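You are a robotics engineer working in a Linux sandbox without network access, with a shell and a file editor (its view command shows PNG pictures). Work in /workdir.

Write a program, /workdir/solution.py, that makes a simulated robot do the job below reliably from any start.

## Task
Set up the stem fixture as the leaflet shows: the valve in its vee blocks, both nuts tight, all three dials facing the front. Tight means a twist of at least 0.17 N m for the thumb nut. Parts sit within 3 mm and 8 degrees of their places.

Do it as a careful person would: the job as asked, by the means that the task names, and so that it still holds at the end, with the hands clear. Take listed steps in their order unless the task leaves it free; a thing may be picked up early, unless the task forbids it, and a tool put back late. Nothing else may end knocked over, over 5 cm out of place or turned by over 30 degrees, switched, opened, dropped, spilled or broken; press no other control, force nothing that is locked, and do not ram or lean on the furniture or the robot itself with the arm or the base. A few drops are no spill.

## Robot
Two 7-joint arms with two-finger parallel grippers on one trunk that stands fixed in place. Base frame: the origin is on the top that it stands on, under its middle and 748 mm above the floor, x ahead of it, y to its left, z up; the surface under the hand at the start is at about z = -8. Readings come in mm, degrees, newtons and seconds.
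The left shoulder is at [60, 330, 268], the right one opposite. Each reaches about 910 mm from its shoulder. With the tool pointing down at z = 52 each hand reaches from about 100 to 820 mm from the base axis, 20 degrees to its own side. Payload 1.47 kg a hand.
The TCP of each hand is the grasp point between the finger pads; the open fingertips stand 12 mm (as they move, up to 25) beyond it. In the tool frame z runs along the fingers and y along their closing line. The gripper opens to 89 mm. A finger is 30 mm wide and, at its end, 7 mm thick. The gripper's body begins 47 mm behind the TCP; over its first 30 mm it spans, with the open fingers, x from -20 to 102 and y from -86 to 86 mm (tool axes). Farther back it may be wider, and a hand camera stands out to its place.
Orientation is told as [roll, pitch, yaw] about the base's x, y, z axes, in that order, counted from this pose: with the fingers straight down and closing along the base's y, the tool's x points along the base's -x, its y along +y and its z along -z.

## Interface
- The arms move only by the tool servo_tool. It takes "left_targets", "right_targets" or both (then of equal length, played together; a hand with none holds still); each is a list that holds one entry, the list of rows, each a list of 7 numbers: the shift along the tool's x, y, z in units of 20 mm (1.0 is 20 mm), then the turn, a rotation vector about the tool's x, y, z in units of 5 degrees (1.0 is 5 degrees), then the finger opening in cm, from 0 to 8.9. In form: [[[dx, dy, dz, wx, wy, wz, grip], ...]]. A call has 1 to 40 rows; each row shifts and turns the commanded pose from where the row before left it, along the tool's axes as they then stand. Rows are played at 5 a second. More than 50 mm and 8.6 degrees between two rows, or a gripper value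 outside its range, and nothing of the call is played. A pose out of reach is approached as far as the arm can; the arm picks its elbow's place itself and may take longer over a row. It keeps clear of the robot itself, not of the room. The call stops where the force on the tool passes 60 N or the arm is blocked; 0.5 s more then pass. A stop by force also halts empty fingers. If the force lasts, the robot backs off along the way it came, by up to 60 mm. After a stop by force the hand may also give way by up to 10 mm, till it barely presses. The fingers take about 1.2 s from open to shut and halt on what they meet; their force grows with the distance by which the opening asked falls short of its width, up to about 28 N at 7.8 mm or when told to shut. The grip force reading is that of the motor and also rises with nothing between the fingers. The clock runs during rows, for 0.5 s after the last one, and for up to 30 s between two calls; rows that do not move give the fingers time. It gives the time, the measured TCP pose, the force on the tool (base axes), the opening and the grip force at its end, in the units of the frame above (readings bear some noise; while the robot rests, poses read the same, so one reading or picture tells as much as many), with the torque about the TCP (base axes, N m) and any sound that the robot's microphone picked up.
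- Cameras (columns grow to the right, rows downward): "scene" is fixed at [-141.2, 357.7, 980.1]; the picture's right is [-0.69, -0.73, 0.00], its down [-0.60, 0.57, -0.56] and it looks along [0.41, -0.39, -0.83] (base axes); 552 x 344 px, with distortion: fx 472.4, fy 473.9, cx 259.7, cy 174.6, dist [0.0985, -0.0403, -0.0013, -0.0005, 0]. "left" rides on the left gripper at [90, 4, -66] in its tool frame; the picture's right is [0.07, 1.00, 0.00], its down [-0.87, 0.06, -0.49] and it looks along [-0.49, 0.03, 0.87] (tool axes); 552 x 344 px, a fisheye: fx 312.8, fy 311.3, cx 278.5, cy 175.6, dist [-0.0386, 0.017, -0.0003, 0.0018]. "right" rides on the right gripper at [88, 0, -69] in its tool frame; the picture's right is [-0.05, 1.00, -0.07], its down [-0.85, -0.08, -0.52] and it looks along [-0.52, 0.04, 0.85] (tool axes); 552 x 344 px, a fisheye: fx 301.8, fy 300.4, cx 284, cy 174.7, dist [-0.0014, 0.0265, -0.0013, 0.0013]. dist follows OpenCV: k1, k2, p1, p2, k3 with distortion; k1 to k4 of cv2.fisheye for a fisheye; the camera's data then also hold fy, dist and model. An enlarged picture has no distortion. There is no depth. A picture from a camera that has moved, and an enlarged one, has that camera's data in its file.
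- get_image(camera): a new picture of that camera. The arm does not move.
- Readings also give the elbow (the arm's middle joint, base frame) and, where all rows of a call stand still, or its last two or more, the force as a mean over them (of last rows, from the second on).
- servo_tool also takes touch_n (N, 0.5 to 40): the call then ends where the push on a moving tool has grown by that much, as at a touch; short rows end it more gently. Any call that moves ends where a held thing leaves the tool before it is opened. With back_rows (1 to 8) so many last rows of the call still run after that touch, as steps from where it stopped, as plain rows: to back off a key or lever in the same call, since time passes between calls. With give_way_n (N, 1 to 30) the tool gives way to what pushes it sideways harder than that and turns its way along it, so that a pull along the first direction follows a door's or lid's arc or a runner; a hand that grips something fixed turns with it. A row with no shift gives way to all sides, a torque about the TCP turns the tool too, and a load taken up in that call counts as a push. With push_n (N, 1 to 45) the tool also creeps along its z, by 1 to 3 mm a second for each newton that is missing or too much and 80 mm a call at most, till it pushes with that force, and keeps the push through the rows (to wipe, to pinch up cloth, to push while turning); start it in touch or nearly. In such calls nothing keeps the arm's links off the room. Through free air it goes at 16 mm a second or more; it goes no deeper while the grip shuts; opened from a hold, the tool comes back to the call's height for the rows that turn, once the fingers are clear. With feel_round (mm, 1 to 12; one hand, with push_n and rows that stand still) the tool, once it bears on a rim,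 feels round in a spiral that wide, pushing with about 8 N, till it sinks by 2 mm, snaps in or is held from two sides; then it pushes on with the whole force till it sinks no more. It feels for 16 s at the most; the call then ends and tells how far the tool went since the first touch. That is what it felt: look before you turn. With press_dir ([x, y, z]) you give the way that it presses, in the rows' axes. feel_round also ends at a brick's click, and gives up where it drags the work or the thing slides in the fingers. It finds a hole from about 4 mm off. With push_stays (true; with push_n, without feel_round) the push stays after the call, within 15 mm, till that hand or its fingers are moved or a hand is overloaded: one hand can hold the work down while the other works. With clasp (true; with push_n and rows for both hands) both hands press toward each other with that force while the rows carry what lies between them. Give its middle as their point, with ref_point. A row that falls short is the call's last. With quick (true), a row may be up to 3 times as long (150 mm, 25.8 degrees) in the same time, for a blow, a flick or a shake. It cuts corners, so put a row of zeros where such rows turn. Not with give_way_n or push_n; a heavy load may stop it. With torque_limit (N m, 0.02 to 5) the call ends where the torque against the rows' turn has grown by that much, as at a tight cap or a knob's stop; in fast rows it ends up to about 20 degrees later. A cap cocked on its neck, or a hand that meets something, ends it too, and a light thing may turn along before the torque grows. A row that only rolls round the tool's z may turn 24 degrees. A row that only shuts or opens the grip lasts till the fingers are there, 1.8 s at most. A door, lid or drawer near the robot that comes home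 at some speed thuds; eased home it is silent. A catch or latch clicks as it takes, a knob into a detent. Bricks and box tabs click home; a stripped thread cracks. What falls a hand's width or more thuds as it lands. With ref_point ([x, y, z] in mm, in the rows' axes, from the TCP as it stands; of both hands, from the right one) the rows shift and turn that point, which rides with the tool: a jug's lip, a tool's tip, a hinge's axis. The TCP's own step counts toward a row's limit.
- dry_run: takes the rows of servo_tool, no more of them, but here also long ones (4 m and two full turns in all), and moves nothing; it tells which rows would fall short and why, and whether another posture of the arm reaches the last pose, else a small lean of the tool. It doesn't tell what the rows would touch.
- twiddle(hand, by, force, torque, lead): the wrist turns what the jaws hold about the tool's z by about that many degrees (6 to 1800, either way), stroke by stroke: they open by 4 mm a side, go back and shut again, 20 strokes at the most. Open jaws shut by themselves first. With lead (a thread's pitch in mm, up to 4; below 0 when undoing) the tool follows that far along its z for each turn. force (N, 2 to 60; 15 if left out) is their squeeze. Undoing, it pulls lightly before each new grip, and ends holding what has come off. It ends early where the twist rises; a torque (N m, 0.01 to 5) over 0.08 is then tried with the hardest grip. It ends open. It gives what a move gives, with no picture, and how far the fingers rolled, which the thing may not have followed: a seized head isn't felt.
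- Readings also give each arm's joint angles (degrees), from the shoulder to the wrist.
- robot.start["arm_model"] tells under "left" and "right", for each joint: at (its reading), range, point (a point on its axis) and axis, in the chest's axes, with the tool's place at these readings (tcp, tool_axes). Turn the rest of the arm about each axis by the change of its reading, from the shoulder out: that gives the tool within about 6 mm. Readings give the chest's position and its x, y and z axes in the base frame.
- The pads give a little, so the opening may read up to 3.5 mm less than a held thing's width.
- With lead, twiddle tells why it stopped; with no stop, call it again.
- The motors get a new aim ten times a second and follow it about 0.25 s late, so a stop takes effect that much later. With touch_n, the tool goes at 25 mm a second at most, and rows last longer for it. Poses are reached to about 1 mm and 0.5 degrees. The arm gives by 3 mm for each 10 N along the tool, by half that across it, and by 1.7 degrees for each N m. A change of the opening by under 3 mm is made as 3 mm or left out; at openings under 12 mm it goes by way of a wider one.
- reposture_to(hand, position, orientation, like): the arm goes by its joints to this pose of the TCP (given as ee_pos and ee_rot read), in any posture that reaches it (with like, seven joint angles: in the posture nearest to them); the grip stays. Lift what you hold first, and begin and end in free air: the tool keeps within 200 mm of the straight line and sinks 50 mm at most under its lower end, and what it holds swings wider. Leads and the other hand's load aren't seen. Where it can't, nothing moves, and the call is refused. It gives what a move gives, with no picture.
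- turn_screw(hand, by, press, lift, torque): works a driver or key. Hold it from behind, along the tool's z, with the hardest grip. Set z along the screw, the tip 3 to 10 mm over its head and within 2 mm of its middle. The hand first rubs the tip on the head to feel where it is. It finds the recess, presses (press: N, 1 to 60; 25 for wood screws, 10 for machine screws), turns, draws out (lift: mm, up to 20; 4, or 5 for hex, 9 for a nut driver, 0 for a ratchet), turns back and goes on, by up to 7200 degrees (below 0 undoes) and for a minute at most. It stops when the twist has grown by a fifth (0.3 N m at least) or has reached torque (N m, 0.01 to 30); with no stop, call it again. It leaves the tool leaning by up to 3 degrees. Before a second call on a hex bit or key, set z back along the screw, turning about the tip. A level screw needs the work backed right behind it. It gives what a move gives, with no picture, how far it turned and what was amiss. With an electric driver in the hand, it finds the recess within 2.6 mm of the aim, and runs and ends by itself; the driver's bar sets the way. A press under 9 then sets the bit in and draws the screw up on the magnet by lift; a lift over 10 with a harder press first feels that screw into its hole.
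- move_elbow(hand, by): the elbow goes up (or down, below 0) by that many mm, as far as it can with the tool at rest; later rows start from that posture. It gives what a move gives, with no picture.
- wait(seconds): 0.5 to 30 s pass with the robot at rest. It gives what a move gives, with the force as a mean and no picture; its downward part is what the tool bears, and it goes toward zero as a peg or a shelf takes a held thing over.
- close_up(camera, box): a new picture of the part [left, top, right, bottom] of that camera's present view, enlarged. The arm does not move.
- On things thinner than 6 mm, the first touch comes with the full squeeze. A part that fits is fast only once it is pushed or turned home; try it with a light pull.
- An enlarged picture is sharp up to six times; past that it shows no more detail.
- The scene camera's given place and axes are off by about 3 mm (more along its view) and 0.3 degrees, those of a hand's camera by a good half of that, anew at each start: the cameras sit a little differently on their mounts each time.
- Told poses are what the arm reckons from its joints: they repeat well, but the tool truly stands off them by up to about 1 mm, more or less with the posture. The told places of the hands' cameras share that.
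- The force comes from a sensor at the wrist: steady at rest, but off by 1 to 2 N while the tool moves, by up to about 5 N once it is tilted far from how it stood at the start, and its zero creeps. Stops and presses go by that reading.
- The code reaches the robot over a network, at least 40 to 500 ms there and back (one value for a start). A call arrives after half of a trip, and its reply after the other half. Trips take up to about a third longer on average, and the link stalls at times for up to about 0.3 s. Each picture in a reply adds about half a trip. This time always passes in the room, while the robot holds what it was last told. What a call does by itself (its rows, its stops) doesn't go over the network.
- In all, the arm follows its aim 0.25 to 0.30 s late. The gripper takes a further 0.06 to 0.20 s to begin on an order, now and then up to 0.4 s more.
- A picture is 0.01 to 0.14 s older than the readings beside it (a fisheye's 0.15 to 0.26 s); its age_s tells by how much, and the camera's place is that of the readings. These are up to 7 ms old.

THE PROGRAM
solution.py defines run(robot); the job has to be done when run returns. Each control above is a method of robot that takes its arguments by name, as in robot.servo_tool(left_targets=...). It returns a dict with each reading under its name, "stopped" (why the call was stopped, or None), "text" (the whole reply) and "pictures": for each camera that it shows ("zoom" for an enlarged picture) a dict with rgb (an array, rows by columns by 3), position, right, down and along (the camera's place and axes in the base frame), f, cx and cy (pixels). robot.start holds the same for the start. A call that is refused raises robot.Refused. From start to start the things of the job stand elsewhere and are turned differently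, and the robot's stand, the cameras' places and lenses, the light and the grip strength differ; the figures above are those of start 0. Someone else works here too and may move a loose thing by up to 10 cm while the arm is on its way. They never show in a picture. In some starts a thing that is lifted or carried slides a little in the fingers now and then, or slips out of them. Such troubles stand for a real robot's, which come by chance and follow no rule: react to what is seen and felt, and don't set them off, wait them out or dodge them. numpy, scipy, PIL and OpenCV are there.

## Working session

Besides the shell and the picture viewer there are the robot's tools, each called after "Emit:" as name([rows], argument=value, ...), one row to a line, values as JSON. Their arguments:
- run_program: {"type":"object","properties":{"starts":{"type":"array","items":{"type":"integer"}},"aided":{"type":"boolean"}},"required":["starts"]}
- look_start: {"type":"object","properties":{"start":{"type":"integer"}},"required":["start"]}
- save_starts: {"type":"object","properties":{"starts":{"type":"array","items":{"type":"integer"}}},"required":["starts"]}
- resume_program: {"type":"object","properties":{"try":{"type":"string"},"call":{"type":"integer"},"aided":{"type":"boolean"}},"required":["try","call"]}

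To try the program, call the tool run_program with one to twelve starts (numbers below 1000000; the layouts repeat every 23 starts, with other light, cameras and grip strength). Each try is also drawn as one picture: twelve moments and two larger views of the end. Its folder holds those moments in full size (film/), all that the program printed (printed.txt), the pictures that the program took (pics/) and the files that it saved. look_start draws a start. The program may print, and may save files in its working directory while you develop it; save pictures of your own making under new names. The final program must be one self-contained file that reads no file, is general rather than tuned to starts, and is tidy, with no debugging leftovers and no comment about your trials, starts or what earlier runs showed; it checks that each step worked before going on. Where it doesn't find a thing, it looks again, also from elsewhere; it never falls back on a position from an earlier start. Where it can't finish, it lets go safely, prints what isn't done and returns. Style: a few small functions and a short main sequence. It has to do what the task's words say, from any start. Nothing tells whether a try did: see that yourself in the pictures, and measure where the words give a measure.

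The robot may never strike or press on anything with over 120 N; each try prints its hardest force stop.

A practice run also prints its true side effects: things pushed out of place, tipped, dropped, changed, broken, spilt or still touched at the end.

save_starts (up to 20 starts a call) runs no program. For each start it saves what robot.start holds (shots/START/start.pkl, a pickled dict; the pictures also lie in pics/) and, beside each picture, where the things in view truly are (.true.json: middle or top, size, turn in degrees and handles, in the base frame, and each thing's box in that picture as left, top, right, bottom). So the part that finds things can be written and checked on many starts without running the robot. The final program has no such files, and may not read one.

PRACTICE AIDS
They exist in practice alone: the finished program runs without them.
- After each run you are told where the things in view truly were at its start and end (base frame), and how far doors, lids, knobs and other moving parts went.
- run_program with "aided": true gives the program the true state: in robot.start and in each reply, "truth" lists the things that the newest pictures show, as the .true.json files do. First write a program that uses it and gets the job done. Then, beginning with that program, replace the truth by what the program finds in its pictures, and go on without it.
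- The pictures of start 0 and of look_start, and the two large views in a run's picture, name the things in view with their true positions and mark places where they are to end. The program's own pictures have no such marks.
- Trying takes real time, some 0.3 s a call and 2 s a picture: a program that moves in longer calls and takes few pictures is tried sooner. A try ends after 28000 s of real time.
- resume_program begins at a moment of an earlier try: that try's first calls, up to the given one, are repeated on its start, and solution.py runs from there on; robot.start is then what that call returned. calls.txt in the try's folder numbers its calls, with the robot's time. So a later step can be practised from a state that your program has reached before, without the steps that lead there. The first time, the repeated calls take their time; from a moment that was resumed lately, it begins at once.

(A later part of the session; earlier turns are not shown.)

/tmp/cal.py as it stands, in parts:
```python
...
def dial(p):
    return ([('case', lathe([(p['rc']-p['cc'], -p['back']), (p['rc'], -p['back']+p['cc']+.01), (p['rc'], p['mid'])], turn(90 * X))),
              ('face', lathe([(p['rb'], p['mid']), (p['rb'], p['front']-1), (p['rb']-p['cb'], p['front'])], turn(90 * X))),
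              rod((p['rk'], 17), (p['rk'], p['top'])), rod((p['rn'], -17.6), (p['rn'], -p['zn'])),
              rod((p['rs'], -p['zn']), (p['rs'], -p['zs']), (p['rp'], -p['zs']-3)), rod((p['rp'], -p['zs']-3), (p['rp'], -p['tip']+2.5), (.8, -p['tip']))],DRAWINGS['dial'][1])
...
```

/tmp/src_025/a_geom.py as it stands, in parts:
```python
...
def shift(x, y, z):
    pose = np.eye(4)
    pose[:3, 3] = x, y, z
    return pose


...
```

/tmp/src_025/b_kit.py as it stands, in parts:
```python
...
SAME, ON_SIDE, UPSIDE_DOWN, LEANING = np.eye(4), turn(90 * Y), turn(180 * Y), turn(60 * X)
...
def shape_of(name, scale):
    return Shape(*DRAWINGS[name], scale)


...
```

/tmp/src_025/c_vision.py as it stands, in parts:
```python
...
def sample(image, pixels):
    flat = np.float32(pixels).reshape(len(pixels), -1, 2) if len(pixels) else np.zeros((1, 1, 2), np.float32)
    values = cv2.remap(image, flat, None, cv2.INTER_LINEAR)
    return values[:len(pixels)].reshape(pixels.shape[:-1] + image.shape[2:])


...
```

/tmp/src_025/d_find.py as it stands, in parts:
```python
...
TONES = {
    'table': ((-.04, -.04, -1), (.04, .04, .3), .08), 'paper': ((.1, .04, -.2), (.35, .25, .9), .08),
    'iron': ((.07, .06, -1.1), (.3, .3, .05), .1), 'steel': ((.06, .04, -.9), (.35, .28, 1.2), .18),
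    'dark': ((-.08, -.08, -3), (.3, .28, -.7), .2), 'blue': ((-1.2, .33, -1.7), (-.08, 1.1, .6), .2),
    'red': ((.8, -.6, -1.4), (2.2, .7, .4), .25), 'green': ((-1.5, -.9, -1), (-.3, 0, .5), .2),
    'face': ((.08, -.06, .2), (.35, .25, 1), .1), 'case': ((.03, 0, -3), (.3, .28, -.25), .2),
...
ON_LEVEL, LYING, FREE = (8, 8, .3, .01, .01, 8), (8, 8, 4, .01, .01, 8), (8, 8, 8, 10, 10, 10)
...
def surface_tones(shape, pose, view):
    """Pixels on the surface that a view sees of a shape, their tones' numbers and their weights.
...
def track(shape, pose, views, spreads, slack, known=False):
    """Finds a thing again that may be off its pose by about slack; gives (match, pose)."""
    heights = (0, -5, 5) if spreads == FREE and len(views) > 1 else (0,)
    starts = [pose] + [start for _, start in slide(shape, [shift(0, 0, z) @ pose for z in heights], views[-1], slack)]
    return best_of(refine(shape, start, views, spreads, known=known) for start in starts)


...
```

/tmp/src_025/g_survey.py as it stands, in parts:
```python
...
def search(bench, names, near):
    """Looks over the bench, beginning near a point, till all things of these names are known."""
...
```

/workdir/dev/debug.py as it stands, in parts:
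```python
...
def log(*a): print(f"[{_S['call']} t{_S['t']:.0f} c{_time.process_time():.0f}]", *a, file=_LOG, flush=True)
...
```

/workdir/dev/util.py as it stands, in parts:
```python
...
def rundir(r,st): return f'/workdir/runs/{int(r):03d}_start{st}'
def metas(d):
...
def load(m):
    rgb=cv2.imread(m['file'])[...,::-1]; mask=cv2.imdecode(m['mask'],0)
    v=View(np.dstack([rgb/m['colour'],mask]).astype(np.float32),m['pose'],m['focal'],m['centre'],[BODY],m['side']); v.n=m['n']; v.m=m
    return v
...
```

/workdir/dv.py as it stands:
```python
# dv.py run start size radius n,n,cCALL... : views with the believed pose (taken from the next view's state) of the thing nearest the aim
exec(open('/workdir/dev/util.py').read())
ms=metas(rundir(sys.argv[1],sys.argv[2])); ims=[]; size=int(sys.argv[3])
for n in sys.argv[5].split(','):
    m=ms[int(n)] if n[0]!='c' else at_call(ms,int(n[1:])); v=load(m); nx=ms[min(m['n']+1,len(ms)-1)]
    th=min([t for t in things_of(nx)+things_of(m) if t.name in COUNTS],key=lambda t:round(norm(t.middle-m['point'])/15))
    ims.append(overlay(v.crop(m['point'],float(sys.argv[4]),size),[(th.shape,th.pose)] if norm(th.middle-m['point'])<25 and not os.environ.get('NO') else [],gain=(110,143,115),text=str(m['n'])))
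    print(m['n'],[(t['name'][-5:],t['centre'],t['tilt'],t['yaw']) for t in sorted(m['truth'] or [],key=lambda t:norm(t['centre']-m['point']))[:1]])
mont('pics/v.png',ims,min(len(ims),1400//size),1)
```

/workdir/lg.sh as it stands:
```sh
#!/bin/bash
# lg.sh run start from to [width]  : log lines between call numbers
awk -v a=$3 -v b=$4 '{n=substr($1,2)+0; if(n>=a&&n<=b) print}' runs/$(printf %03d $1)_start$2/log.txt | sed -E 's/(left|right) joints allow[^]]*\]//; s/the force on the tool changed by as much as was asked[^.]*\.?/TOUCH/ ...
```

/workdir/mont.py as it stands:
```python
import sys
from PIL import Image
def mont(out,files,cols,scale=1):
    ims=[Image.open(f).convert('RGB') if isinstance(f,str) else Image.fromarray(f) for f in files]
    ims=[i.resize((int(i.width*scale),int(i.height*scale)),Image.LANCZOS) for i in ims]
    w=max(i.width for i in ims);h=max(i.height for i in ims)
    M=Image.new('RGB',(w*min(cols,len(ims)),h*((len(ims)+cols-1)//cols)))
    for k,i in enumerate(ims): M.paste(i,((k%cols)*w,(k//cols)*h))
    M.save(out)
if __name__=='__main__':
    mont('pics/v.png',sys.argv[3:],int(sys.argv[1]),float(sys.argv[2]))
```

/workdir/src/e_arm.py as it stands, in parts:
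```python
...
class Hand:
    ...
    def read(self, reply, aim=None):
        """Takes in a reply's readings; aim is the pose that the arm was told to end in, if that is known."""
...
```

View /workdir/pics/v.png

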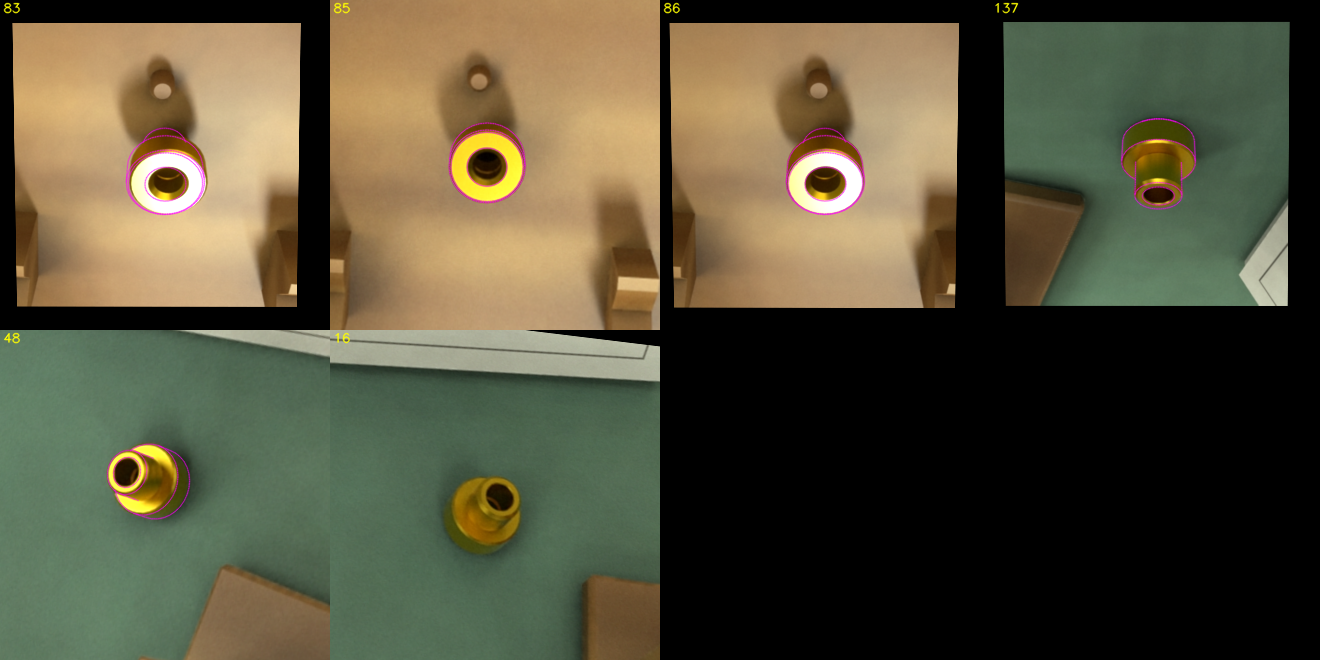

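```bash
cd /workdir && cat > /tmp/t3.py <<'E'
exec(open('/workdir/dev/util.py').read())
ms=metas(rundir(26,52))
for n in (16,48,137,83):
    m=ms[n]; v=load(m); sh=shape_of('bush',m['scale'])
    T=shift(502,-213.5,1.5)@UPSIDE_DOWN if n!=83 else shift(344.6,-345.6,8.2)
    px,tn,w=surface_tones(sh,T,v); c=sample(v.image,px)
    tr=np.log(c[:,:3]+.04)@np.float32([[1,0,1/3],[-1,-1,1/3],[0,1,1/3]])
    print(n,np.percentile(tr,[5,25,50,75,95],axis=0).T.round(2).tolist())
    for t in (((.12, -1.8, -1.4), (.7, -.42, .7), .25),((.12, -3.5, -1.7), (.75, -.42, .7), .25)):
        TONES['brass']=t; print('   ',track(sh,T,[v],ON_LEVEL,10)[0])
E
python3 /tmp/t3.py; ./lg.sh 26 53 669 835 210 | grep -v 'refine\|plan_move\| err \|track\|small\|free_spot' | head -150
```

```text
16 [[0.16, 0.22, 0.49, 0.59, 0.66], [-2.74, -2.38, -1.77, -1.2, -0.68], [-1.98, -1.1, -0.92, -0.75, -0.56]]
    0.40584936277538053
    0.6223033271906004
48 [[0.11, 0.29, 0.42, 0.53, 0.69], [-2.69, -2.3, -1.43, -1.04, -0.41], [-1.85, -1.12, -0.92, -0.28, 0.4]]
    0.5236326732482782
    0.5667939428493177
137 [[0.17, 0.23, 0.43, 0.54, 0.87], [-2.65, -2.26, -1.72, -1.25, -0.53], [-1.79, -1.29, -1.12, -0.72, -0.26]]
    0.3816110676868027
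    0.5871667346075129
83 [[0.2, 0.2, 0.47, 0.7, 0.74], [-2.74, -2.24, -1.3, -0.02, 0.19], [-1.37, -1.14, -0.47, 0.88, 0.96]]
    0.25855012042152403
    0.3752819557223541
[669] pic 109 left [301.9 -145. 93.5] 70 f 843
[669] check_seat [dial(302.0 -145.0 111.7|x-92 z0/48) 2] -> None cpu 2.4
[669] face_front [dial(302.0 -145.0 111.7|x-92 z0/48) (302.0 -145.0 111.7|x-91 z0/48)] -> True cpu 2.4
[669] STEP 15 dial 43.0
[671] . l 27 [159.4 602.3 327.3] [0 0 170] F [1.1 0.1 -0.1] w 88.3 
[672] . l move_elbow {'by': 300} [159.8 602.3 327. ] [0 0 170] F [0.9 0.2 -0.3] w 88.3 left hand out of reach, approached as far as the arm can: row 1
[674] . r 15 [419.4 -456.2 126. ] [20 16 -134] F [-0.5 -0.9 -0.9] w 87.7 
[676] pic 110 right [491.4 -453.8 6.2] 70 f 780
[678] . r 18 [486.9 -436.7 145.6] [0 1 120] F [-0.8 -0.9 -0.7] w 87.7 
[680] pic 111 right [491.4 -453.8 6.2] 70 f 788
[680] confirm [dial(504.8 -440.9 5.4|x-47 z90/43) [v110 v111]] -> None
[684] . r 14 [497.1 -448.4 73.9] [0 0 43] F [-0.5 -0.7 -0.4] w 87.7 
[686] pic 112 right [491.6 -453.4 5.4] 70 f 594
[686] confirm [dial(504.5 -441.6 5.2|x-48 z90/42) [v110 v111 v112]] -> None cpu 4.2
[687] . r 1 [497. -448.3 74.1] [0 0 43] F [-0.4 -0.6 -0.6] w 47.7 
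[688] . r 1 [497.2 -448.4 69.2] [0 0 42] F [-0.7 -0.9 -0.9] w 47.7 
[689] . r 12 {'touch_n': 4} [496.8 -448.5 25.1] [0 0 42] F [-0.5 -0.8 -0.5] w 47.7 
[690] . r 1 [496.8 -448.4 25.3] [0 0 42] F [-0.6 -0.7 -0.6] w 39.7 
[691] . r 3 [496.9 -448.4 44.9] [0 0 42] F [-0.5 -1. -1.3] w 39.7 
[693] . r 35 [334.2 52.5 45.6] [0 0 -120] F [-0.2 -0.8 -0.9] w 39.7 
[695] pic 113 right [335.7 54.4 18.8] 70 f 450
[695] in_hand [[1.80 dial(328.9 42.9 26.4|x150 z84/-120) right 39.15 (497.0 -448.3 24.2|x-138 z180/71) (335.9 52.9 24.3|x60 z180/-129)] v113 (-10.2 0.0 20.1|x-90 z90/180)] -> [(-10.9 -0.0 19.4|x-90 z96/180) Tru
[696] . r 1 [335.7 51.8 46.2] [-2 6 -120] F [-0.6 -0.6 -1.5] w 39.7 
[697] . r 10 {'touch_n': 3.5} [336.7 51.6 26.1] [-2 6 -120] F [-0.4 -0.7 0. ] w 39.7 @10 TOUCH
[698] . r 1 [336.7 51.5 26. ] [-2 6 -120] F [-0.5 -0.7 -0.4] w 48.3 
[699] . r 5 [338.2 50.8 81. ] [-2 6 -120] F [-0.8 -0.8 -0.7] w 48.3 
[700] . r 1 [338.1 51. 80.8] [-2 6 -120] F [-0.7 -1. -0.6] w 88.3 
[702] pic 114 right [340. 60. 5.3] 70 f 632
[702] confirm [dial(332.2 44.3 5.3|x150 z90/-120) [v114]] -> None
[704] . r 6 [323.4 -5.7 128. ] [-20 16 -146] F [-1. -0.5 -0.5] w 88.3 
[706] pic 115 right [341.3 60.1 5.4] 70 f 788
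[708] . r 18 [354. 47.8 144.5] [-1 1 -40] F [-0.7 -1. -0.5] w 88.3 
[710] pic 116 right [341.3 60.1 5.4] 70 f 788
[710] confirm [dial(332.1 43.6 5.3|x150 z90/-120) [v115 v116]] -> None cpu 3.5
[714] . r 15 [330.2 41. 76.9] [0 22 -120] F [-0.7 -0.7 -0.4] w 88.3 
[716] pic 117 right [341.1 59.3 5.3] 70 f 650
[716] confirm [dial(332.1 43.8 5.3|x150 z90/-120) [v115 v116 v117]] -> None cpu 4.8
[717] . r 1 [330.2 40.9 76.9] [0 22 -120] F [-0.6 -0.7 -0.7] w 48.3 
[718] . r 1 [330.4 41.1 72. ] [0 22 -120] F [-1. -0.5 -0.2] w 48.3 
[719] . r 12 {'touch_n': 4} [330.9 41.3 26.6] [0 22 -120] F [-1. -0.8 -0.3] w 48.3 
[720] . r 1 [330.4 41. 26.6] [0 23 -120] F [-1. -0.7 -0.4] w 39.7 
[721] . r 3 [330.4 41. 46.5] [0 23 -120] F [-0.4 -0.7 -1.4] w 39.7 
[723] . r 27 [301.3 -255.7 169.5] [0 -67 89] F [-0.8 -0.2 -1.1] w 39.7 
[725] pic 118 right [301.2 -234.6 135.9] 70 f 432
[725] in_hand [[5.30 dial(301.6 -234.5 165.5|x-1 z0/8) right 39.15 (330.3 40.7 27.0|x60 z158/60) (300.5 -256.6 115.3|x-91 z113/89)] v118 (-5.2 0.0 20.9|x-90 z113/180)] -> [(-4.4 0.1 21.3|x-90 z113/-180) True]
[725] drift [-0.2 0. -0.1] 0.20
[726] . r 1 [301.3 -255.9 169.5] [-1 -67 90] F [-0.6 -0.2 -1. ] w 39.7 
[727] . r 24 {'touch_n': 3.5} [300.9 -255.6 155.3] [-1 -67 90] F [-0.7 -0.3 0.2] w 39.7 @8 TOUCH
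[728] . r 24 {'push_n': 7, 'press_dir': [0.92, 0.01, 0.38]} [301.8 -257. 155. ] [-1 -67 91] F [-1. -1.1 6.5] w 39.7 
[729] . r 24 {'push_n': 7, 'press_dir': [0.92, 0.01, 0.39]} [301.5 -258. 154.8] [-1 -68 90] F [-1. -0.2 6.4] w 39.7 
[730] . r 3 {'push_n': 10, 'feel_round': 3, 'press_dir': [0.92, 0.01, 0.38]} [299.1 -255.9 145. ] [0 -67 90] F [-1. -0.3 -0.1] w 39.7 the right tool went since the first touch: [-2.6, 2.0, -10.0] @3 it sank and
[731] . r 24 {'push_n': 7, 'press_dir': [0.92, -0.0, 0.39]} [299.9 -257.3 143.8] [0 -67 90] F [-0.5 -1. 6.8] w 39.7 
[731] work_home [[5.30 dial(301.6 -234.5 165.5|x-1 z0/8) right 39.15 (330.3 40.7 27.0|x60 z158/60) (300.5 -256.6 115.3|x-91 z113/89)] (-4.4 0.1 21.3|x-90 z113/-180) (300.5 -256.2 115.8|x-90 z113/89)] -> False
[732] . r 3 [298.8 -255.7 168.7] [0 -67 90] F [-0.6 -0.3 -1.3] w 39.7 
[734] pic 119 right [299.3 -234.6 134.7] 70 f 432
[734] in_hand [[5.30 dial(298.8 -234.8 164.3|x0 z0/28) right 39.15 (330.3 40.7 27.0|x60 z158/60) (300.5 -256.6 115.3|x-91 z113/89)] v119 (-4.4 0.1 21.3|x-90 z113/-180)] -> [(-4.4 -0.1 21.1|x-90 z113/-180) True]
[734] drift [-0.2 0. -0.1] 0.15
[735] . r 1 [300.9 -256.5 168.2] [0 -67 90] F [-0.6 -0.4 -1.6] w 39.7 
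[736] . r 23 {'touch_n': 3.5} [301.3 -256.6 144.1] [0 -67 90] F [-0.8 -0.5 -0.1] w 39.7 @12 TOUCH
[737] . r 24 {'push_n': 7, 'press_dir': [0.92, 0.0, 0.39]} [300.6 -257.6 143.4] [-1 -67 91] F [-0.7 -0.4 6.2] w 39.7 
[738] . r 24 {'push_n': 7, 'press_dir': [0.92, 0.01, 0.39]} [301.3 -258. 142.2] [-1 -67 91] F [-0.3 -0.9 6. ] w 39.7 
[739] . r 3 {'push_n': 10, 'feel_round': 3, 'press_dir': [0.92, 0.01, 0.39]} [301. -261.2 134.2] [0 -68 93] F [-0.6 0.1 -0.7] w 39.7 the right tool went since the first touch: [-0.1, -3.1, -8.2] @3 it sank and 
[739] work_home [[5.30 dial(298.8 -234.8 164.3|x0 z0/28) right 39.15 (330.3 40.7 27.0|x60 z158/60) (300.5 -256.6 115.3|x-91 z113/89)] (-4.4 -0.1 21.1|x-90 z113/-180) (300.4 -256.0 115.7|x-90 z113/89)] -> False
[740] . r 4 [301.4 -261.5 169.8] [0 -68 93] F [-1. -0.5 -1.1] w 39.7 
[742] pic 120 right [300.4 -238.4 135.7] 70 f 439
[742] in_hand [[5.30 dial(300.7 -240.8 167.3|x3 z1/-36) right 39.15 (330.3 40.7 27.0|x60 z158/60) (300.5 -256.6 115.3|x-91 z113/89)] v120 (-4.4 -0.1 21.1|x-90 z113/-180)] -> [(-5.4 -0.3 20.5|x-89 z113/-179) Tru
[742] drift [-0. 0. 0.1] 0.18
[743] . r 1 [301.2 -258.9 171.2] [-2 -67 91] F [-1.6 -5. 3.6] w 39.7 
[744] . r 25 {'touch_n': 3.5} [301.8 -258.8 169.8] [-2 -67 92] F [-0.8 -1. -1.4] w 39.7 @3 TOUCH
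[745] . r 24 {'push_n': 7, 'press_dir': [0.92, 0.02, 0.39]} [302.8 -260.7 132.4] [-3 -67 92] F [0.7 -1. 3.3] w 39.7 
[745] work_home [[5.30 dial(300.7 -240.8 167.3|x3 z1/-36) right 39.15 (330.3 40.7 27.0|x60 z158/60) (300.5 -256.6 115.3|x-91 z113/89)] (-5.4 -0.3 20.5|x-89 z113/-179) (300.3 -255.8 114.7|x-89 z113/89)] -> False
[746] . r 4 [301.9 -259.3 168.9] [-3 -67 92] F [-0.4 -2.1 -1.4] w 39.7 
[746] MISHAP the dial does not go home
[747] . r 1 [301.6 -259.5 168.9] [-3 -67 92] F [-0.3 -2.3 -0.5] w 39.7 
[749] . r 26 [329.2 41.8 65.6] [0 23 -120] F [-0.6 -0.7 -1.1] w 39.7 
[750] . r 14 {'touch_n': 3} [329.5 41.7 48.9] [0 22 -120] F [-0.6 -0.8 -1.2] w 39.7 @8 TOUCH
[751] . r 1 [329.5 41.7 48.9] [0 22 -120] F [-0.8 -0.6 -1. ] w 48.3 
[752] . r 5 [329.6 41.2 102.9] [0 22 -120] F [-0.5 -0.6 -0.5] w 48.3 
[753] . r 1 [329.5 41.3 103.3] [0 22 -120] F [-0.6 -0.8 -0.8] w 88.3 
[755] . r 10 [306.6 8.2 332. ] [0 20 -120] F [-0.5 -0.8 -0.6] w 88.3 
[757] pic 121 right [340.1 59.8 -3.9] 240 f 441
[758] pic 122 right [342. 49.9 14.1] 72 f 1471
[760] . r 9 [324.9 -16.3 132.9] [-19 14 -146] F [-0.3 -0.9 -0.6] w 88.3 
[762] pic 123 right [341.3 47.1 7.8] 70 f 786
[764] . r 18 [350.8 31.5 146.6] [1 1 -40] F [-0.4 -0.6 -1. ] w 88.3 
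[766] pic 124 right [341.3 47.1 7.8] 70 f 790
[766] confirm [dial(332.7 30.6 5.3|x154 z90/-116) [v123 v124]] -> None cpu 4.5
[770] . r 14 [331. 26.9 77.4] [0 22 -116] F [-0.8 -0.5 -0.5] w 88.3 
[772] pic 125 right [340.8 46.8 5.4] 70 f 649
[772] confirm [dial(332.6 30.7 5.2|x153 z90/-117) [v123 v124 v125]] -> None cpu 4.0
[773] . r 1 [331. 26.9 77.5] [0 22 -116] F [-0.9 -0.2 -0.3] w 48.3 
[774] . r 1 [331. 27.8 72.5] [0 22 -117] F [-0.5 -0.6 -0.5] w 48.3 
[775] . r 12 {'touch_n': 4} [330.8 27.4 26.9] [0 22 -117] F [-0.6 -0.7 -0.7] w 48.3 
[776] . r 1 [330.8 27.5 27.1] [0 23 -117] F [-0.6 -0.6 -0.4] w 39.7 
[777] . r 3 [331.1 27.6 47.4] [0 22 -117] F [-0.1 -0.7 -1.1] w 39.7 
[779] . r 23 [311.4 -254.1 170.5] [0 -67 119] F [-0.4 -0.4 -0.9] w 39.7 
[781] pic 126 right [300.6 -235. 136.4] 70 f 433
[781] in_hand [[5.71 dial(300.9 -234.5 165.8|x29 z0/145) right 39.15 (331.0 27.4 26.9|x63 z158/63) (311.4 -253.8 115.3|x-61 z113/119)] v126 (-5.1 0.2 21.6|x-90 z113/-180)] -> [(-4.0 -0.4 22.4|x-90 z112/180) Tru
[781] drift [-0.6 0. 0. ] 0.09
[782] . r 1 [310.4 -254.4 170.5] [0 -67 119] F [-0.2 -0.2 -0.8] w 39.7 
[783] . r 24 {'touch_n': 3.5} [310.4 -254.7 138.6] [0 -67 119] F [-0.1 -0.4 -0.7] w 39.7 @16 TOUCH
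[784] . r 24 {'push_n': 7, 'press_dir': [0.92, 0.0, 0.39]} [311.1 -255.1 116.7] [0 -68 120] F [0.7 -0.5 7. ] w 39.7 
[784] work_home [[5.71 dial(300.9 -234.5 165.8|x29 z0/145) right 39.15 (331.0 27.4 26.9|x63 z158/63) (311.4 -253.8 115.3|x-61 z113/119)] (-4.0 -0.4 22.4|x-90 z112/180) (310.8 -254.3 116.5|x-61 z112/119)] -> Tru
[785] . r 1 [311. -255.1 116.6] [0 -68 120] F [-0.6 -0.4 -0.6] w 48.3 
[786] . r 5 [310.5 -254.9 170.6] [0 -68 119] F [-0.2 -0.2 -0.7] w 48.3 
[787] . r 1 [310.5 -254.9 170.4] [0 -68 119] F [-0.4 0.1 -0.8] w 88.3 
[789] pic 127 right [300.8 -234.9 93.5] 70 f 425
[789] check_seat [dial(300.8 -234.8 111.7|x30 z0/48)] -> None cpu 1.0
[790] pic 128 right [300.8 -234.9 93.5] 70 f 425
[792] . r 23 [158.5 -601.3 328.5] [0 0 -170] F [-0.5 -0.9 -0.9] w 88.3 
[794] . l 33 [283.4 -172.9 224.2] [-24 6 34] F [1.1 0.2 -0.5] w 88.3 
[796] pic 129 left [300.8 -234.9 93.5] 70 f 830
[796] check_seat [dial(300.8 -234.8 111.7|x30 z0/48) 2] -> None cpu 2.7
[798] . l 33 [158.9 602.4 328.3] [0 0 170] F [0.9 0.6 -0.7] w 88.3 
[802] . r 16 [300.7 -234.6 199.5] [0 0 -150] F [-0.5 -1. -0.4] w 88.3 
[803] . r 1 [300.7 -234.9 199.4] [0 0 -150] F [-0.7 -0.7 -0.4] w 27.2 
[804] . r 1 [300.9 -234.8 194.1] [0 0 -150] F [-0.3 -0.9 -0.6] w 27.2 
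[805] . r 12 {'touch_n': 4} [301.2 -234.7 149.4] [0 0 -150] F [-0.5 -0.4 -0.5] w 27.2 
[806] . r 1 [301.2 -234.7 149.5] [0 0 -150] F [-0.7 -0.4 -0.4] w 18.9 
[807] . r 16 [300.8 -235.8 149.4] [0 0 90] F [0.4 -4.5 0.5] w 18.9 
[808] . r 1 [300.7 -235.6 149.3] [0 0 90] F [-0.5 -0.6 -0.9] w 28.0 
[809] . r 5 [300.8 -234.9 205.1] [0 0 90] F [-0.2 -0.3 -0.6] w 28.0 
[810] . r 1 [300.8 -234.8 204.9] [0 0 90] F [-0.5 -0.3 -0.9] w 88.0 
[810] face_front [dial(300.8 -234.8 111.7|x-90 z0/48) (300.8 -234.8 111.7|x-91 z0/48)] -> False cpu 2.9
[812] pic 130 right [300.7 -234.8 93.5] 70 f 742
[813] . r move_elbow {'by': 300} [300.8 -234.8 204.6] [0 0 90] F [-0.5 -0.3 -0.4] w 88.0 right hand out of reach, approached as far as the arm can: row 1
[815] . r 18 [159. -601.8 327.3] [0 0 -170] F [-0.3 -0.7 -0.5] w 88.0 
[816] . r move_elbow {'by': 300} [159.3 -601.7 327. ] [0 0 -170] F [-0.4 -0.5 -0.4] w 88.0 right hand out of reach, approached as far as the arm can: row 1
[818] . l 33 [283.2 -172.6 224.8] [-24 6 35] F [1. 0.5 -0.4] w 88.3 
[820] pic 131 left [300.7 -234.8 93.5] 70 f 830
[820] check_seat [dial(300.8 -234.8 111.7|x-90 z0/48) 2] -> None cpu 2.8
[820] face_front [dial(300.8 -234.8 111.7|x-90 z0/48) (300.8 -234.8 111.7|x-91 z0/48)] -> True cpu 2.8
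[820] STEP 13 dial 0.0
[821] pic 132 left [301.3 -189.9 93.5] 70 f 832
[823] . l 4 [288.8 -150. 233.6] [-15 3 37] F [1.1 0.4 -0.2] w 88.3 
[825] pic 133 left [301.3 -189.9 93.5] 70 f 831
[827] . l 19 [351.3 -156.4 227.7] [24 -11 142] F [0.8 0.8 -0.2] w 88.3 
[829] pic 134 left [301.3 -189.9 93.5] 70 f 839
[829] MISHAP the dial does not sit at its place
[831] . l 16 [233.6 -135.5 345.7] [-14 12 56] F [0.9 0.4 -0.3] w 88.3 
[833] pic 135 left [300.3 -186.2 15.9] 240 f 424
[834] pic 136 left [364.8 -186.5 14.1] 72 f 1645
[835] pic 137 left [402.6 -396.8 14.1] 72 f 1344
```

```bash
cd /workdir && grep -n '^\[82[159] ' runs/026_start53/log.txt | grep refine | sort -k6 -r | head -8 | cut -c1-160; NO=1 python3 dv.py 26 53 345 70 118,119,120,126,127,132,133,134
```

```text
1491:[829 t1668 c168]     refine seat 0.23 shift [ 0.1  2.1 -0.4] turn [-2.6  0.   1.3]
1476:[825 t1661 c166]     refine seat 0.18 shift [0.3 1.1 1.4] turn [ 0.1 -1.   0.4]
1467:[821 t1655 c165]     refine seat 0.17 shift [0.6 0.3 0.7] turn [0.1 1.  5.8]
1483:[825 t1661 c167]     refine seat 0.16 shift [-0.1  0.6 -0.1] turn [-1.4  0.6  1.2]
1468:[821 t1655 c165]     refine seat 0.15 shift [-0.4  0.2 -0.6] turn [-0.4 -0.9 -0.4]
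1482:[825 t1661 c166]     refine seat 0.14 shift [0.5 0.2 0.8] turn [-0.1  1.   6.3]
1477:[825 t1661 c166]     refine seat 0.14 shift [-0.7  0.5 -0.4] turn [ 0.1 -1.   0.5]
1497:[829 t1668 c169]     refine seat 0.14 shift [ 0.4  0.8 -0.3] turn [-0.9  0.4  5.5]
118 [('gauge', [301.0, -233.0, 148.0], 3, 0.0)]
119 [('gauge', [298.0, -230.0, 148.0], 12, 0.0)]
120 [('gauge', [300.0, -231.0, 155.0], 31, 3.0)]
126 [('gauge', [301.0, -235.0, 148.0], 0, 29.0)]
127 [('gauge', [301.0, -236.0, 94.0], 0, 29.0)]
132 [('gauge', [301.0, -188.0, 96.0], 7, -35.0)]
133 [('gauge', [301.0, -188.0, 96.0], 7, -35.0)]
134 [('gauge', [301.0, -188.0, 96.0], 7, -35.0)]
```

View /workdir/pics/v.png

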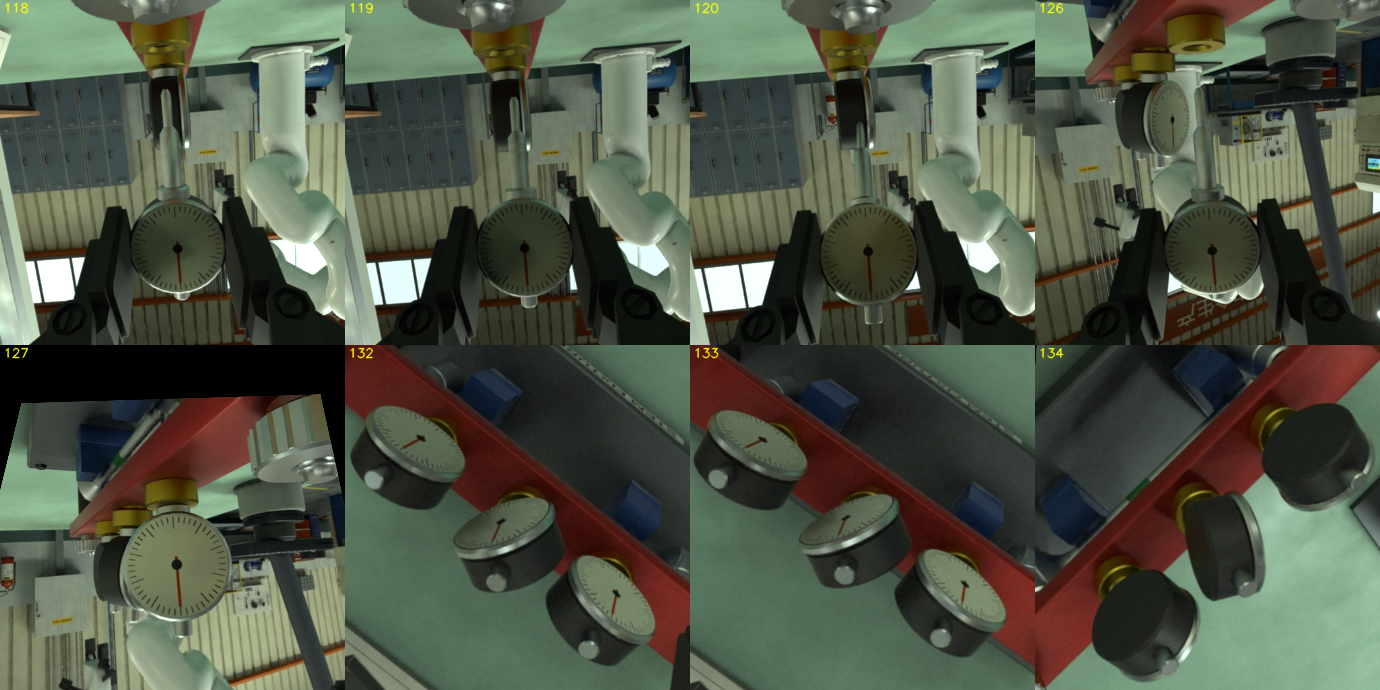

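```bash
cd /workdir && cat > dev/dstat.py <<'E'
import re,glob,sys,numpy as np
rows=[]
for f in sorted(sum([glob.glob(f'runs/{int(r):03d}_start*/log.txt') for r in sys.argv[1:]],[])):
    L=open(f).read().split('\n'); cur=None
    for l in L:
        if ' in_hand [' in l and ' dial(' in l[:70]:
            m=re.search(r'dial\(([^)]*)\) (\w+) ([\d.]+) \(([^)]*)\) \(([^)]*)\)\] v\d+ \(([^)]*)\)\] -> \[\(([^)]*)\)',l)
            cur=dict(f=f[5:-8],call=l.split()[0][1:],cost=l.split('[ [')[1].split()[0],w=float(m[3]),place=m[5],held=m[6],new=m[7],n=0,touch=None)
        elif cur and 'touch_n' in l and cur['touch'] is None:
            cur['touch']=float(re.search(r'\} \[ *([-\d.]+) +([-\d.]+) +([-\d.]+)',l)[3])
        elif cur and 'push_n' in l: cur['n']+=1
        elif cur and ' work_home ' in l:
            z=float(re.findall(r'\(([-\d.]+) ([-\d.]+) ([-\d.]+)\|',l)[-1][2])
            cur['gap']=cur['touch']-z; cur['ok']='-> True' in l; 
            if ' dial(' in l[:70]: rows.append(cur)
            cur=None
from collections import defaultdict
G=defaultdict(list)
for r in rows:
    a,b=re.search(r'z(\d+)/(-?\d+)',r['held']).groups(); a=int(a); b=int(b)
    key=('rim' if r['w']>30 else 'face' if r['w']>12 else 'stem', 'cam low' if abs(b)>90 and a<150 else 'cam high' if a<150 else 'straight')
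    G[key].append(r)
for k,v in G.items():
    print(k,len(v),'caught',sum(r['gap']>3 for r in v),'on top',sum(r['gap']>34 for r in v),'failed',sum(not r['ok'] for r in v))
    print('   ',[(r['f'],r['call'],round(r['gap']),r['n']) for r in v if r['gap']>34 or not r['ok']])
E
python3 dev/dstat.py 21 22 23 24 26
```

```text
Traceback (most recent call last):
  File "/workdir/dev/dstat.py", line 8, in <module>
    cur=dict(f=f[5:-8],call=l.split()[0][1:],cost=l.split('[ [')[1].split()[0],w=float(m[3]),place=m[5],held=m[6],new=m[7],n=0,touch=None)
                                                                                       ~^^^
TypeError: 'NoneType' object is not subscriptable
```

```bash
cd /workdir && grep -h ' in_hand \[' runs/026_start53/log.txt | tail -1 | cut -c1-300; grep -h ' in_hand \[' runs/021_start*/log.txt | grep dial | tail -1 | cut -c1-300; sed -i 's/(\\w+) (\[\\d.\]+) \\(/(\\w+) ([\\d.]+) \\(/' dev/dstat.py; sed -i "s/            cur=dict(f=/            if not m: cur=None; continue\n            cur=dict(f=/" dev/dstat.py; python3 dev/dstat.py 21 22 23 24 26
```

```text
[781 t1576 c157] in_hand [ [5.71 dial(300.9 -234.5 165.8|x29 z0/145) right 39.15 (331.0 27.4 26.9|x63 z158/63) (311.4 -253.8 115.3|x-61 z113/119)] v126 (-5.1 0.2 21.6|x-90 z113/-180)] -> [(-4.0 -0.4 22.4|x-90 z112/180) True] cpu 0.1
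[674 t1548 c150] in_hand [ [5.49 dial(331.2 161.5 156.1|x-136 z1/-142) right 38.33 (283.3 29.7 23.2|x44 z136/36) (346.4 144.9 111.2|x-47 z135/133)] v129 (-9.6 -0.2 22.0|x90 z135/-180)] -> (-9.4 0.2 22.5|x90 z135/179) cpu 1.0
('rim', 'cam low') 64 caught 23 on top 4 failed 3
    [('023_start31', '591', 37, 2), ('026_start53', '725', 40, 4), ('026_start53', '734', 28, 3), ('026_start53', '742', 55, 1), ('026_start59', '592', 38, 2)]
('rim', 'cam high') 13 caught 3 on top 0 failed 0
    []
('face', 'straight') 1 caught 0 on top 0 failed 0
    []
('face', 'cam low') 4 caught 2 on top 0 failed 0
    []
('face', 'cam high') 4 caught 3 on top 1 failed 0
    [('026_start53', '575', 38, 1)]
('rim', 'straight') 1 caught 1 on top 0 failed 0
    []
```

```bash
cd /workdir && ./lg.sh 26 61 145 362 230 | grep -v 'refine\|plan_move\| err \|track\|small\|free_spot\| pic \|move_elbow' | head -150
```

```text
[145] check_seat [vee block(290.7 183.4 24.5|x-92 z0/96)] -> None
[145] STEP 1 vee block 43.0
[149] . l 6 [242.3 292. 75.4] [0 -15 106] F [0. -0.1 0.2] w 88.5 
[151] confirm [vee block(239.9 297.6 5.8|x107 z0/-71) [v36]] -> None
[152] . l 1 [242.5 291.7 75.5] [0 -15 106] F [0.1 -0.1 0.1] w 48.3 
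[153] . l 1 [241.3 292.3 71.1] [0 -15 106] F [-0.2 0. 0.2] w 48.3 
[154] . l 12 {'touch_n': 4} [241.6 292.1 25.7] [0 -15 107] F [0. 0.3 0.2] w 48.3 
[155] . l 1 [241.5 292.2 25.7] [0 -15 107] F [-0.6 0.1 0.8] w 38.8 
[156] . l 3 [241.5 291.6 45.4] [0 -15 107] F [0.2 -0.1 -1.4] w 38.8 
[158] . l 12 [257.3 270. 142.5] [0 -15 104] F [0.2 0.7 -0.1] w 28.7 @5 the held thing left the tool; the commanded pose is now the measured one
[158] MISHAP @5 the held thing left the tool; the commanded pose is now the measured one
[159] . l 1 [257.7 270. 142.8] [0 -15 104] F [-0.1 0.3 0. ] w 0.0 
[161] . l 9 [306.5 273.1 330.5] [7 6 122] F [0. -0.1 0. ] w 87.8 
[166] . l 12 [282. 324.4 137.7] [8 1 61] F [0.1 0. 0.5] w 87.8 
[170] . l 12 [262.8 399.7 118.4] [20 20 127] F [-0.1 0.2 0.2] w 87.8 
[172] confirm [vee block(255.6 322.6 -0.4|x106 z90/125) [v39 v40]] -> None
[173] dry left hand would fall short: row 11 (row 11: the arm would meet the robot's body; short by 48.0 mm and 0.0 degrees; no clear posture reaches the last pose from here; it does with the tool turned by [-12.0, -2.0, -9.0] deg
[174] dry left hand would fall short: row 13 (row 13: the arm would meet the robot's body; short by 56.0 mm and 0.0 degrees; no clear posture reaches the last pose from here; it does with the tool turned by [-11.0, -3.0, -10.0] de
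[175] dry left hand would fall short: row 10 (row 10: the arm would meet the robot's body; short by 36.0 mm and 0.0 degrees; no clear posture reaches the last pose from here; it does with the tool turned by [-12.0, -1.0, -8.0] deg
[176] dry left hand would fall short: row 13 (row 13: the arm would meet the robot's body; short by 56.0 mm and 0.0 degrees; no clear posture reaches the last pose from here; it does with the tool turned by [-11.0, -3.0, -10.0] de
[177] dry left hand would fall short: row 10 (row 10: the arm would meet the robot's body; short by 36.0 mm and 0.0 degrees; no clear posture reaches the last pose from here; it does with the tool turned by [-12.0, -1.0, -8.0] deg
[181] . l 30 [258.8 318.2 68.8] [0 0 -55] F [-0.1 0.2 0.2] w 87.8 
[183] confirm [vee block(255.7 322.5 -0.0|x101 z90/125) [v39 v40 v41]] -> None
[184] . l 1 [258.7 318.2 68.6] [0 0 -55] F [0. 0.1 0.3] w 47.9 
[185] . l 1 [257.9 317.9 63.2] [0 0 -55] F [-0.3 0. 0.2] w 47.9 
[186] . l 12 {'touch_n': 4} [257.9 317.8 62.2] [0 0 -55] F [0.1 0.1 0.5] w 47.9 left hand out of reach, approached as far as the arm can: row 2 (row 2: the arm would meet the robot's body; short by 4.0 mm and 0.0 degrees)
[187] . l 1 [258. 317.8 62.3] [0 0 -55] F [0.1 0.1 0.3] w 47.9 
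[188] . l 5 [257.7 318. 117.6] [0 0 -55] F [-0.2 -0.2 0.1] w 47.9 
[189] . l 1 [257.7 318. 117.6] [0 0 -55] F [-0.1 -0.2 0.1] w 87.8 
[189] MISHAP the fingers did not get hold of the vee block
[191] . l 40 [282.3 323.7 139.2] [8 1 61] F [0.1 0.2 -0.1] w 87.8 
[195] . l 12 [262.8 399.7 118.8] [21 21 127] F [-0.3 0. 0.2] w 87.8 
[198] confirm [vee block(255.6 322.5 -0.4|x104 z90/125) [v42 v43]] -> None
[200] . l 12 [283. 323.6 138.2] [8 1 61] F [0.1 -0.1 0.2] w 87.8 
[204] . l 12 [262.8 399.7 118.4] [21 20 127] F [0.2 -0.2 0.3] w 87.8 
[206] confirm [vee block(255.6 322.5 -0.8|x111 z90/125) [v44 v45]] -> None
[207] dry left hand would fall short: row 13 (row 13: the arm would meet the robot's body; short by 59.0 mm and 0.0 degrees; no clear posture reaches the last pose from here; it does with the tool turned by [-11.0, -3.0, -10.0] de
[209] . l 13 [158.8 602.7 327.9] [0 0 170] F [-0.1 0.1 0.4] w 87.8 
[213] . r 23 [556.6 -91.7 211.9] [1 10 -93] F [-0.5 0.6 0.1] w 87.5 
[214] . r 22 [255.2 321.8 71.9] [0 15 -54] F [-0.5 0.4 -0.5] w 87.5 
[216] confirm [vee block(255.7 322.5 -0.5|x148 z90/125) [v44 v45 v46]] -> None
[217] . r 1 [255.4 321.7 72. ] [0 15 -54] F [-0.6 0.5 -0.5] w 47.6 
[218] . r 1 [255.3 321.8 66.7] [0 15 -54] F [-0.3 0.5 -0.6] w 47.6 
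[219] . r 12 {'touch_n': 4} [256. 321.7 22. ] [0 15 -55] F [-0.4 0.3 -0.5] w 47.6 
[220] . r 1 [255.8 321.7 22.2] [0 15 -55] F [-0.4 0.6 -0.5] w 38.8 
[221] . r 3 [256. 321.4 42.2] [0 15 -55] F [-0.2 0.5 -1.7] w 38.8 
[223] . r 20 [160.9 -120.7 42.9] [0 15 0] F [0. 0.2 -2.1] w 38.8 
[225] in_hand [[25.19 vee block(159.8 -121.0 18.7|x-33 z90/180) right 38.89 (256.2 321.8 21.6|x125 z165/126) (160.7 -120.0 21.4|x180 z165/180)] v47 (-5.4 0.4 22.0|x-180 z75/-0)] -> [(-5.1 0.2 23.1|x-180 z75/-0) True]
[226] . r 1 [161.7 -120.5 42.8] [0 15 0] F [-0.1 0.5 -2.2] w 38.8 
[227] . r 10 {'touch_n': 3.5} [160.5 -120. 23.5] [0 15 0] F [-0.6 0.2 -0.1] w 38.8 @10 TOUCH
[228] . r 1 [160.5 -119.9 23.4] [0 15 0] F [-0.3 0.1 -0.7] w 47.6 
[229] . r 5 [160.2 -120.6 79. ] [0 15 0] F [-0.2 0.4 -1. ] w 47.6 
[230] . r 1 [160.2 -120.6 78.8] [0 15 0] F [-0.3 0.4 -1. ] w 87.5 
[232] confirm [vee block(159.9 -119.9 -0.3|x28 z90/-180) [v48]] -> None
[234] . r 9 [215.7 -167.8 118. ] [0 26 -40] F [-0.4 0.4 -0.6] w 87.5 
[238] . r 10 [188.9 -127.3 135.6] [-10 3 -62] F [0. 0.5 -0.5] w 87.5 
[241] confirm [vee block(160.1 -120.3 -1.6|x-175 z90/-180) [v49 v50]] -> None
[243] . r 20 [158.5 -602.3 328.5] [0 0 -170] F [-0.5 0.9 -0.5] w 87.5 
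[248] . l 29 [144.4 -120.9 73.6] [0 -30 0] F [0.2 -0.2 0.1] w 87.8 
[250] confirm [vee block(160.2 -120.3 -0.9|x-165 z90/-180) [v49 v50 v51]] -> None
[251] . l 1 [144.8 -120.8 73.7] [0 -30 0] F [0.2 0. 0.3] w 47.9 
[252] . l 1 [147. -120.6 68.4] [0 -30 0] F [0. -0.6 0. ] w 47.9 
[253] . l 12 {'touch_n': 4} [147.8 -120.3 22.6] [0 -30 0] F [0.1 -0.5 0.3] w 47.9 
[254] . l 1 [147.4 -120. 22.8] [0 -30 0] F [0.1 -0.5 0.4] w 38.8 
[255] . l 3 [147.2 -119.5 43.4] [0 -30 0] F [0. -0.5 -1.6] w 38.8 
[257] . l 28 [186.9 -106.2 96. ] [-1 -25 8] F [-0.4 -0.3 0.2] w 28.7 @4 the held thing left the tool; the commanded pose is now the measured one
[257] MISHAP @4 the held thing left the tool; the commanded pose is now the measured one
[258] . l 1 [187.1 -106.3 96. ] [-1 -25 8] F [0.3 -0.3 0.2] w 0.0 
[260] . l 14 [211.8 -47.6 328.5] [0 20 80] F [0. 0.2 0.4] w 87.5 
[265] . l 9 [173.9 -67.6 131.4] [3 16 81] F [-0.3 0.3 0.2] w 87.5 
[269] . l 6 [181.4 -57.8 126.7] [-4 22 59] F [-0.1 0. 0.4] w 87.5 
[271] confirm [vee block(155.1 -117.1 -0.6|x-138 z89/173) [v54 v55]] -> None
[275] . l 13 [142.5 -115.4 72.2] [-1 -29 -7] F [0.4 -0.3 0.5] w 87.5 
[277] confirm [vee block(155.2 -117.0 -0.2|x-132 z90/173) [v54 v55 v56]] -> None
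[278] . l 1 [142.7 -115.5 72.4] [-1 -29 -6] F [-0.1 -0.5 0.6] w 47.6 
[279] . l 1 [142.6 -114.9 67.7] [0 -30 -7] F [0.1 -0.2 0.3] w 47.6 
[280] . l 12 {'touch_n': 4} [142.5 -115.2 23.4] [0 -30 -7] F [0. -0.1 0.2] w 47.6 
[281] . l 1 [142.5 -115.2 23.6] [0 -30 -7] F [-0.1 -0.4 0.6] w 38.8 
[282] . l 3 [141.9 -114.9 43.6] [0 -30 -7] F [-0.3 0.1 -1.4] w 38.8 
[284] . l 29 [418. 513.1 52.2] [0 60 150] F [0.1 -0.2 0.1] w 9.1 @29 the held thing left the tool; the commanded pose is now the measured one
[284] MISHAP @29 the held thing left the tool; the commanded pose is now the measured one
[285] . l 1 [418. 512.9 52.2] [0 60 150] F [-0.2 -0.3 0.3] w 0.0 
[286] . l 1 [418. 513. 52.2] [0 60 150] F [0.1 -0.3 0.4] w 47.2 
[287] . l 5 [417.4 512.6 106.8] [0 60 150] F [0.2 -0.1 0.1] w 47.2 
[288] . l 1 [417.5 512.7 106.7] [0 60 150] F [0. 0. 0.] w 87.1 
[290] MISHAP the vee block is not where it was
[292] . l 11 [385.2 523.7 328.8] [0 20 160] F [0.1 -0.3 0.1] w 87.1 
[297] . l 10 [309.8 577.2 131. ] [-10 16 157] F [-0.1 -0.1 0.2] w 87.1 
[301] . l 12 [355.3 566. 141.2] [-2 1 -140] F [-0.3 -0.2 0.1] w 87.1 
[303] confirm [vee block(363.9 578.0 -0.4|x122 z85/122) [v60 v61]] -> None cpu 1.0
[307] . l 15 [356.3 590.2 72.8] [0 -33 -57] F [0.1 -0.4 0.3] w 87.1 
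[309] confirm [vee block(364.4 577.4 -0.4|x-55 z91/123) [v60 v61 v62]] -> None cpu 1.0
[310] . l 1 [356.4 590.1 73. ] [0 -33 -58] F [0. -0.2 0.3] w 47.2 
[311] . l 1 [355.5 592. 67.9] [0 -38 -58] F [-0.1 0.1 0.1] w 47.2 
[312] . l 12 {'touch_n': 4} [355.1 591.6 20. ] [0 -38 -58] F [0.3 -0.3 0.2] w 47.2 
[313] . l 1 [355.2 591.7 20. ] [0 -38 -57] F [-0.3 -0.4 0.5] w 38.8 
[314] . l 3 [355.4 591.4 40.3] [0 -38 -57] F [0.1 0. -1.2] w 38.8 
[316] . l 29 [138.2 -120. 41.8] [0 53 180] F [-0.3 -0.1 -1. ] w 38.8 
[318] in_hand [[6.79 vee block(161.5 -119.7 28.4|x0 z15/-179) left 38.89 (355.4 591.6 20.7|x122 z141/-57) (138.6 -120.0 22.1|x-0 z127/-0)] v63 (-0.7 0.1 26.6|x0 z127/0)] -> [(2.9 0.3 26.4|x0 z142/0) True]
[319] . l 2 [141. -119.1 42.6] [0 38 -180] F [-0.6 -0.2 -0.9] w 38.8 
[320] . l 9 {'touch_n': 3.5} [142. -119.9 32. ] [0 38 -180] F [0.2 -0.1 0.1] w 38.8 @7 TOUCH
[321] . l 1 [141.4 -119.2 32.3] [0 38 -180] F [0.2 -0.3 0.3] w 47.6 
[322] . l 5 [142. -118.7 86.3] [0 38 -180] F [-0.4 0.1 -0.3] w 47.6 
[323] . l 1 [141.7 -118.8 86.4] [0 38 -180] F [-0.5 0. 0. ] w 87.5 
[325] confirm [vee block(153.2 -119.4 5.7|x180 z180/178) [v64]] -> None
[326] dry left hand would fall short: row 6, 7, 8, 9, 10, 11, 12, 13, 14, 15, 16 (row 6: the arm would meet the other arm; short by 2.0 mm and 5.0 degrees; another posture of the arm reaches the last pose)
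[330] . l 30 [135.4 -119.3 76.8] [0 -30 0] F [-0.2 0. 0.3] w 87.5 
[333] confirm [vee block(154.3 -118.9 5.8|x180 z180/-179) [v65]] -> None
[334] . l 1 [135.3 -119.5 76.7] [0 -30 0] F [-0.3 0. 0.4] w 47.6 
[335] . l 1 [136.5 -119.3 72. ] [0 -30 0] F [0.2 0. 0.3] w 47.6 
[336] . l 12 {'touch_n': 4} [136.8 -118.7 26.1] [0 -30 0] F [-0.2 -0.4 0.4] w 47.6 
[337] . l 1 [136.8 -118.7 26.1] [0 -30 0] F [-0.2 -0.2 0.8] w 38.8 
[338] . l 3 [136.5 -119.1 45.7] [0 -30 0] F [0.3 0.1 0. ] w 6.3 @3 the held thing left the tool; the commanded pose is now the measured one
[338] MISHAP @3 the held thing left the tool; the commanded pose is now the measured one
[339] . l 1 [136.5 -119. 45.5] [0 -30 0] F [0.3 0.1 0.1] w 0.0 
[341] . l 15 [167.5 -61.1 328.8] [0 20 80] F [-0.3 0. -0.1] w 87.5 
[346] . l 25 [159.4 602.4 328.8] [0 0 170] F [-0.2 -0.1 0.3] w 87.5 
[351] . r 21 [154.4 -119.5 76.5] [0 0 -180] F [-0.4 0.7 -0.8] w 87.5 
[353] confirm [vee block(154.2 -119.6 5.6|x180 z180/-4) [v68]] -> None
[353] MISHAP the vee block has moved
[355] . r 21 [157.5 -602.5 327.8] [0 0 -170] F [-0.6 0.5 -0.4] w 87.5 
[360] . l 29 [134.1 -119.1 74.2] [0 -38 0] F [-0.1 -0.3 0.2] w 87.5 
[362] confirm [vee block(155.6 -119.9 5.8|x0 z180/-4) [v69]] -> None
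```

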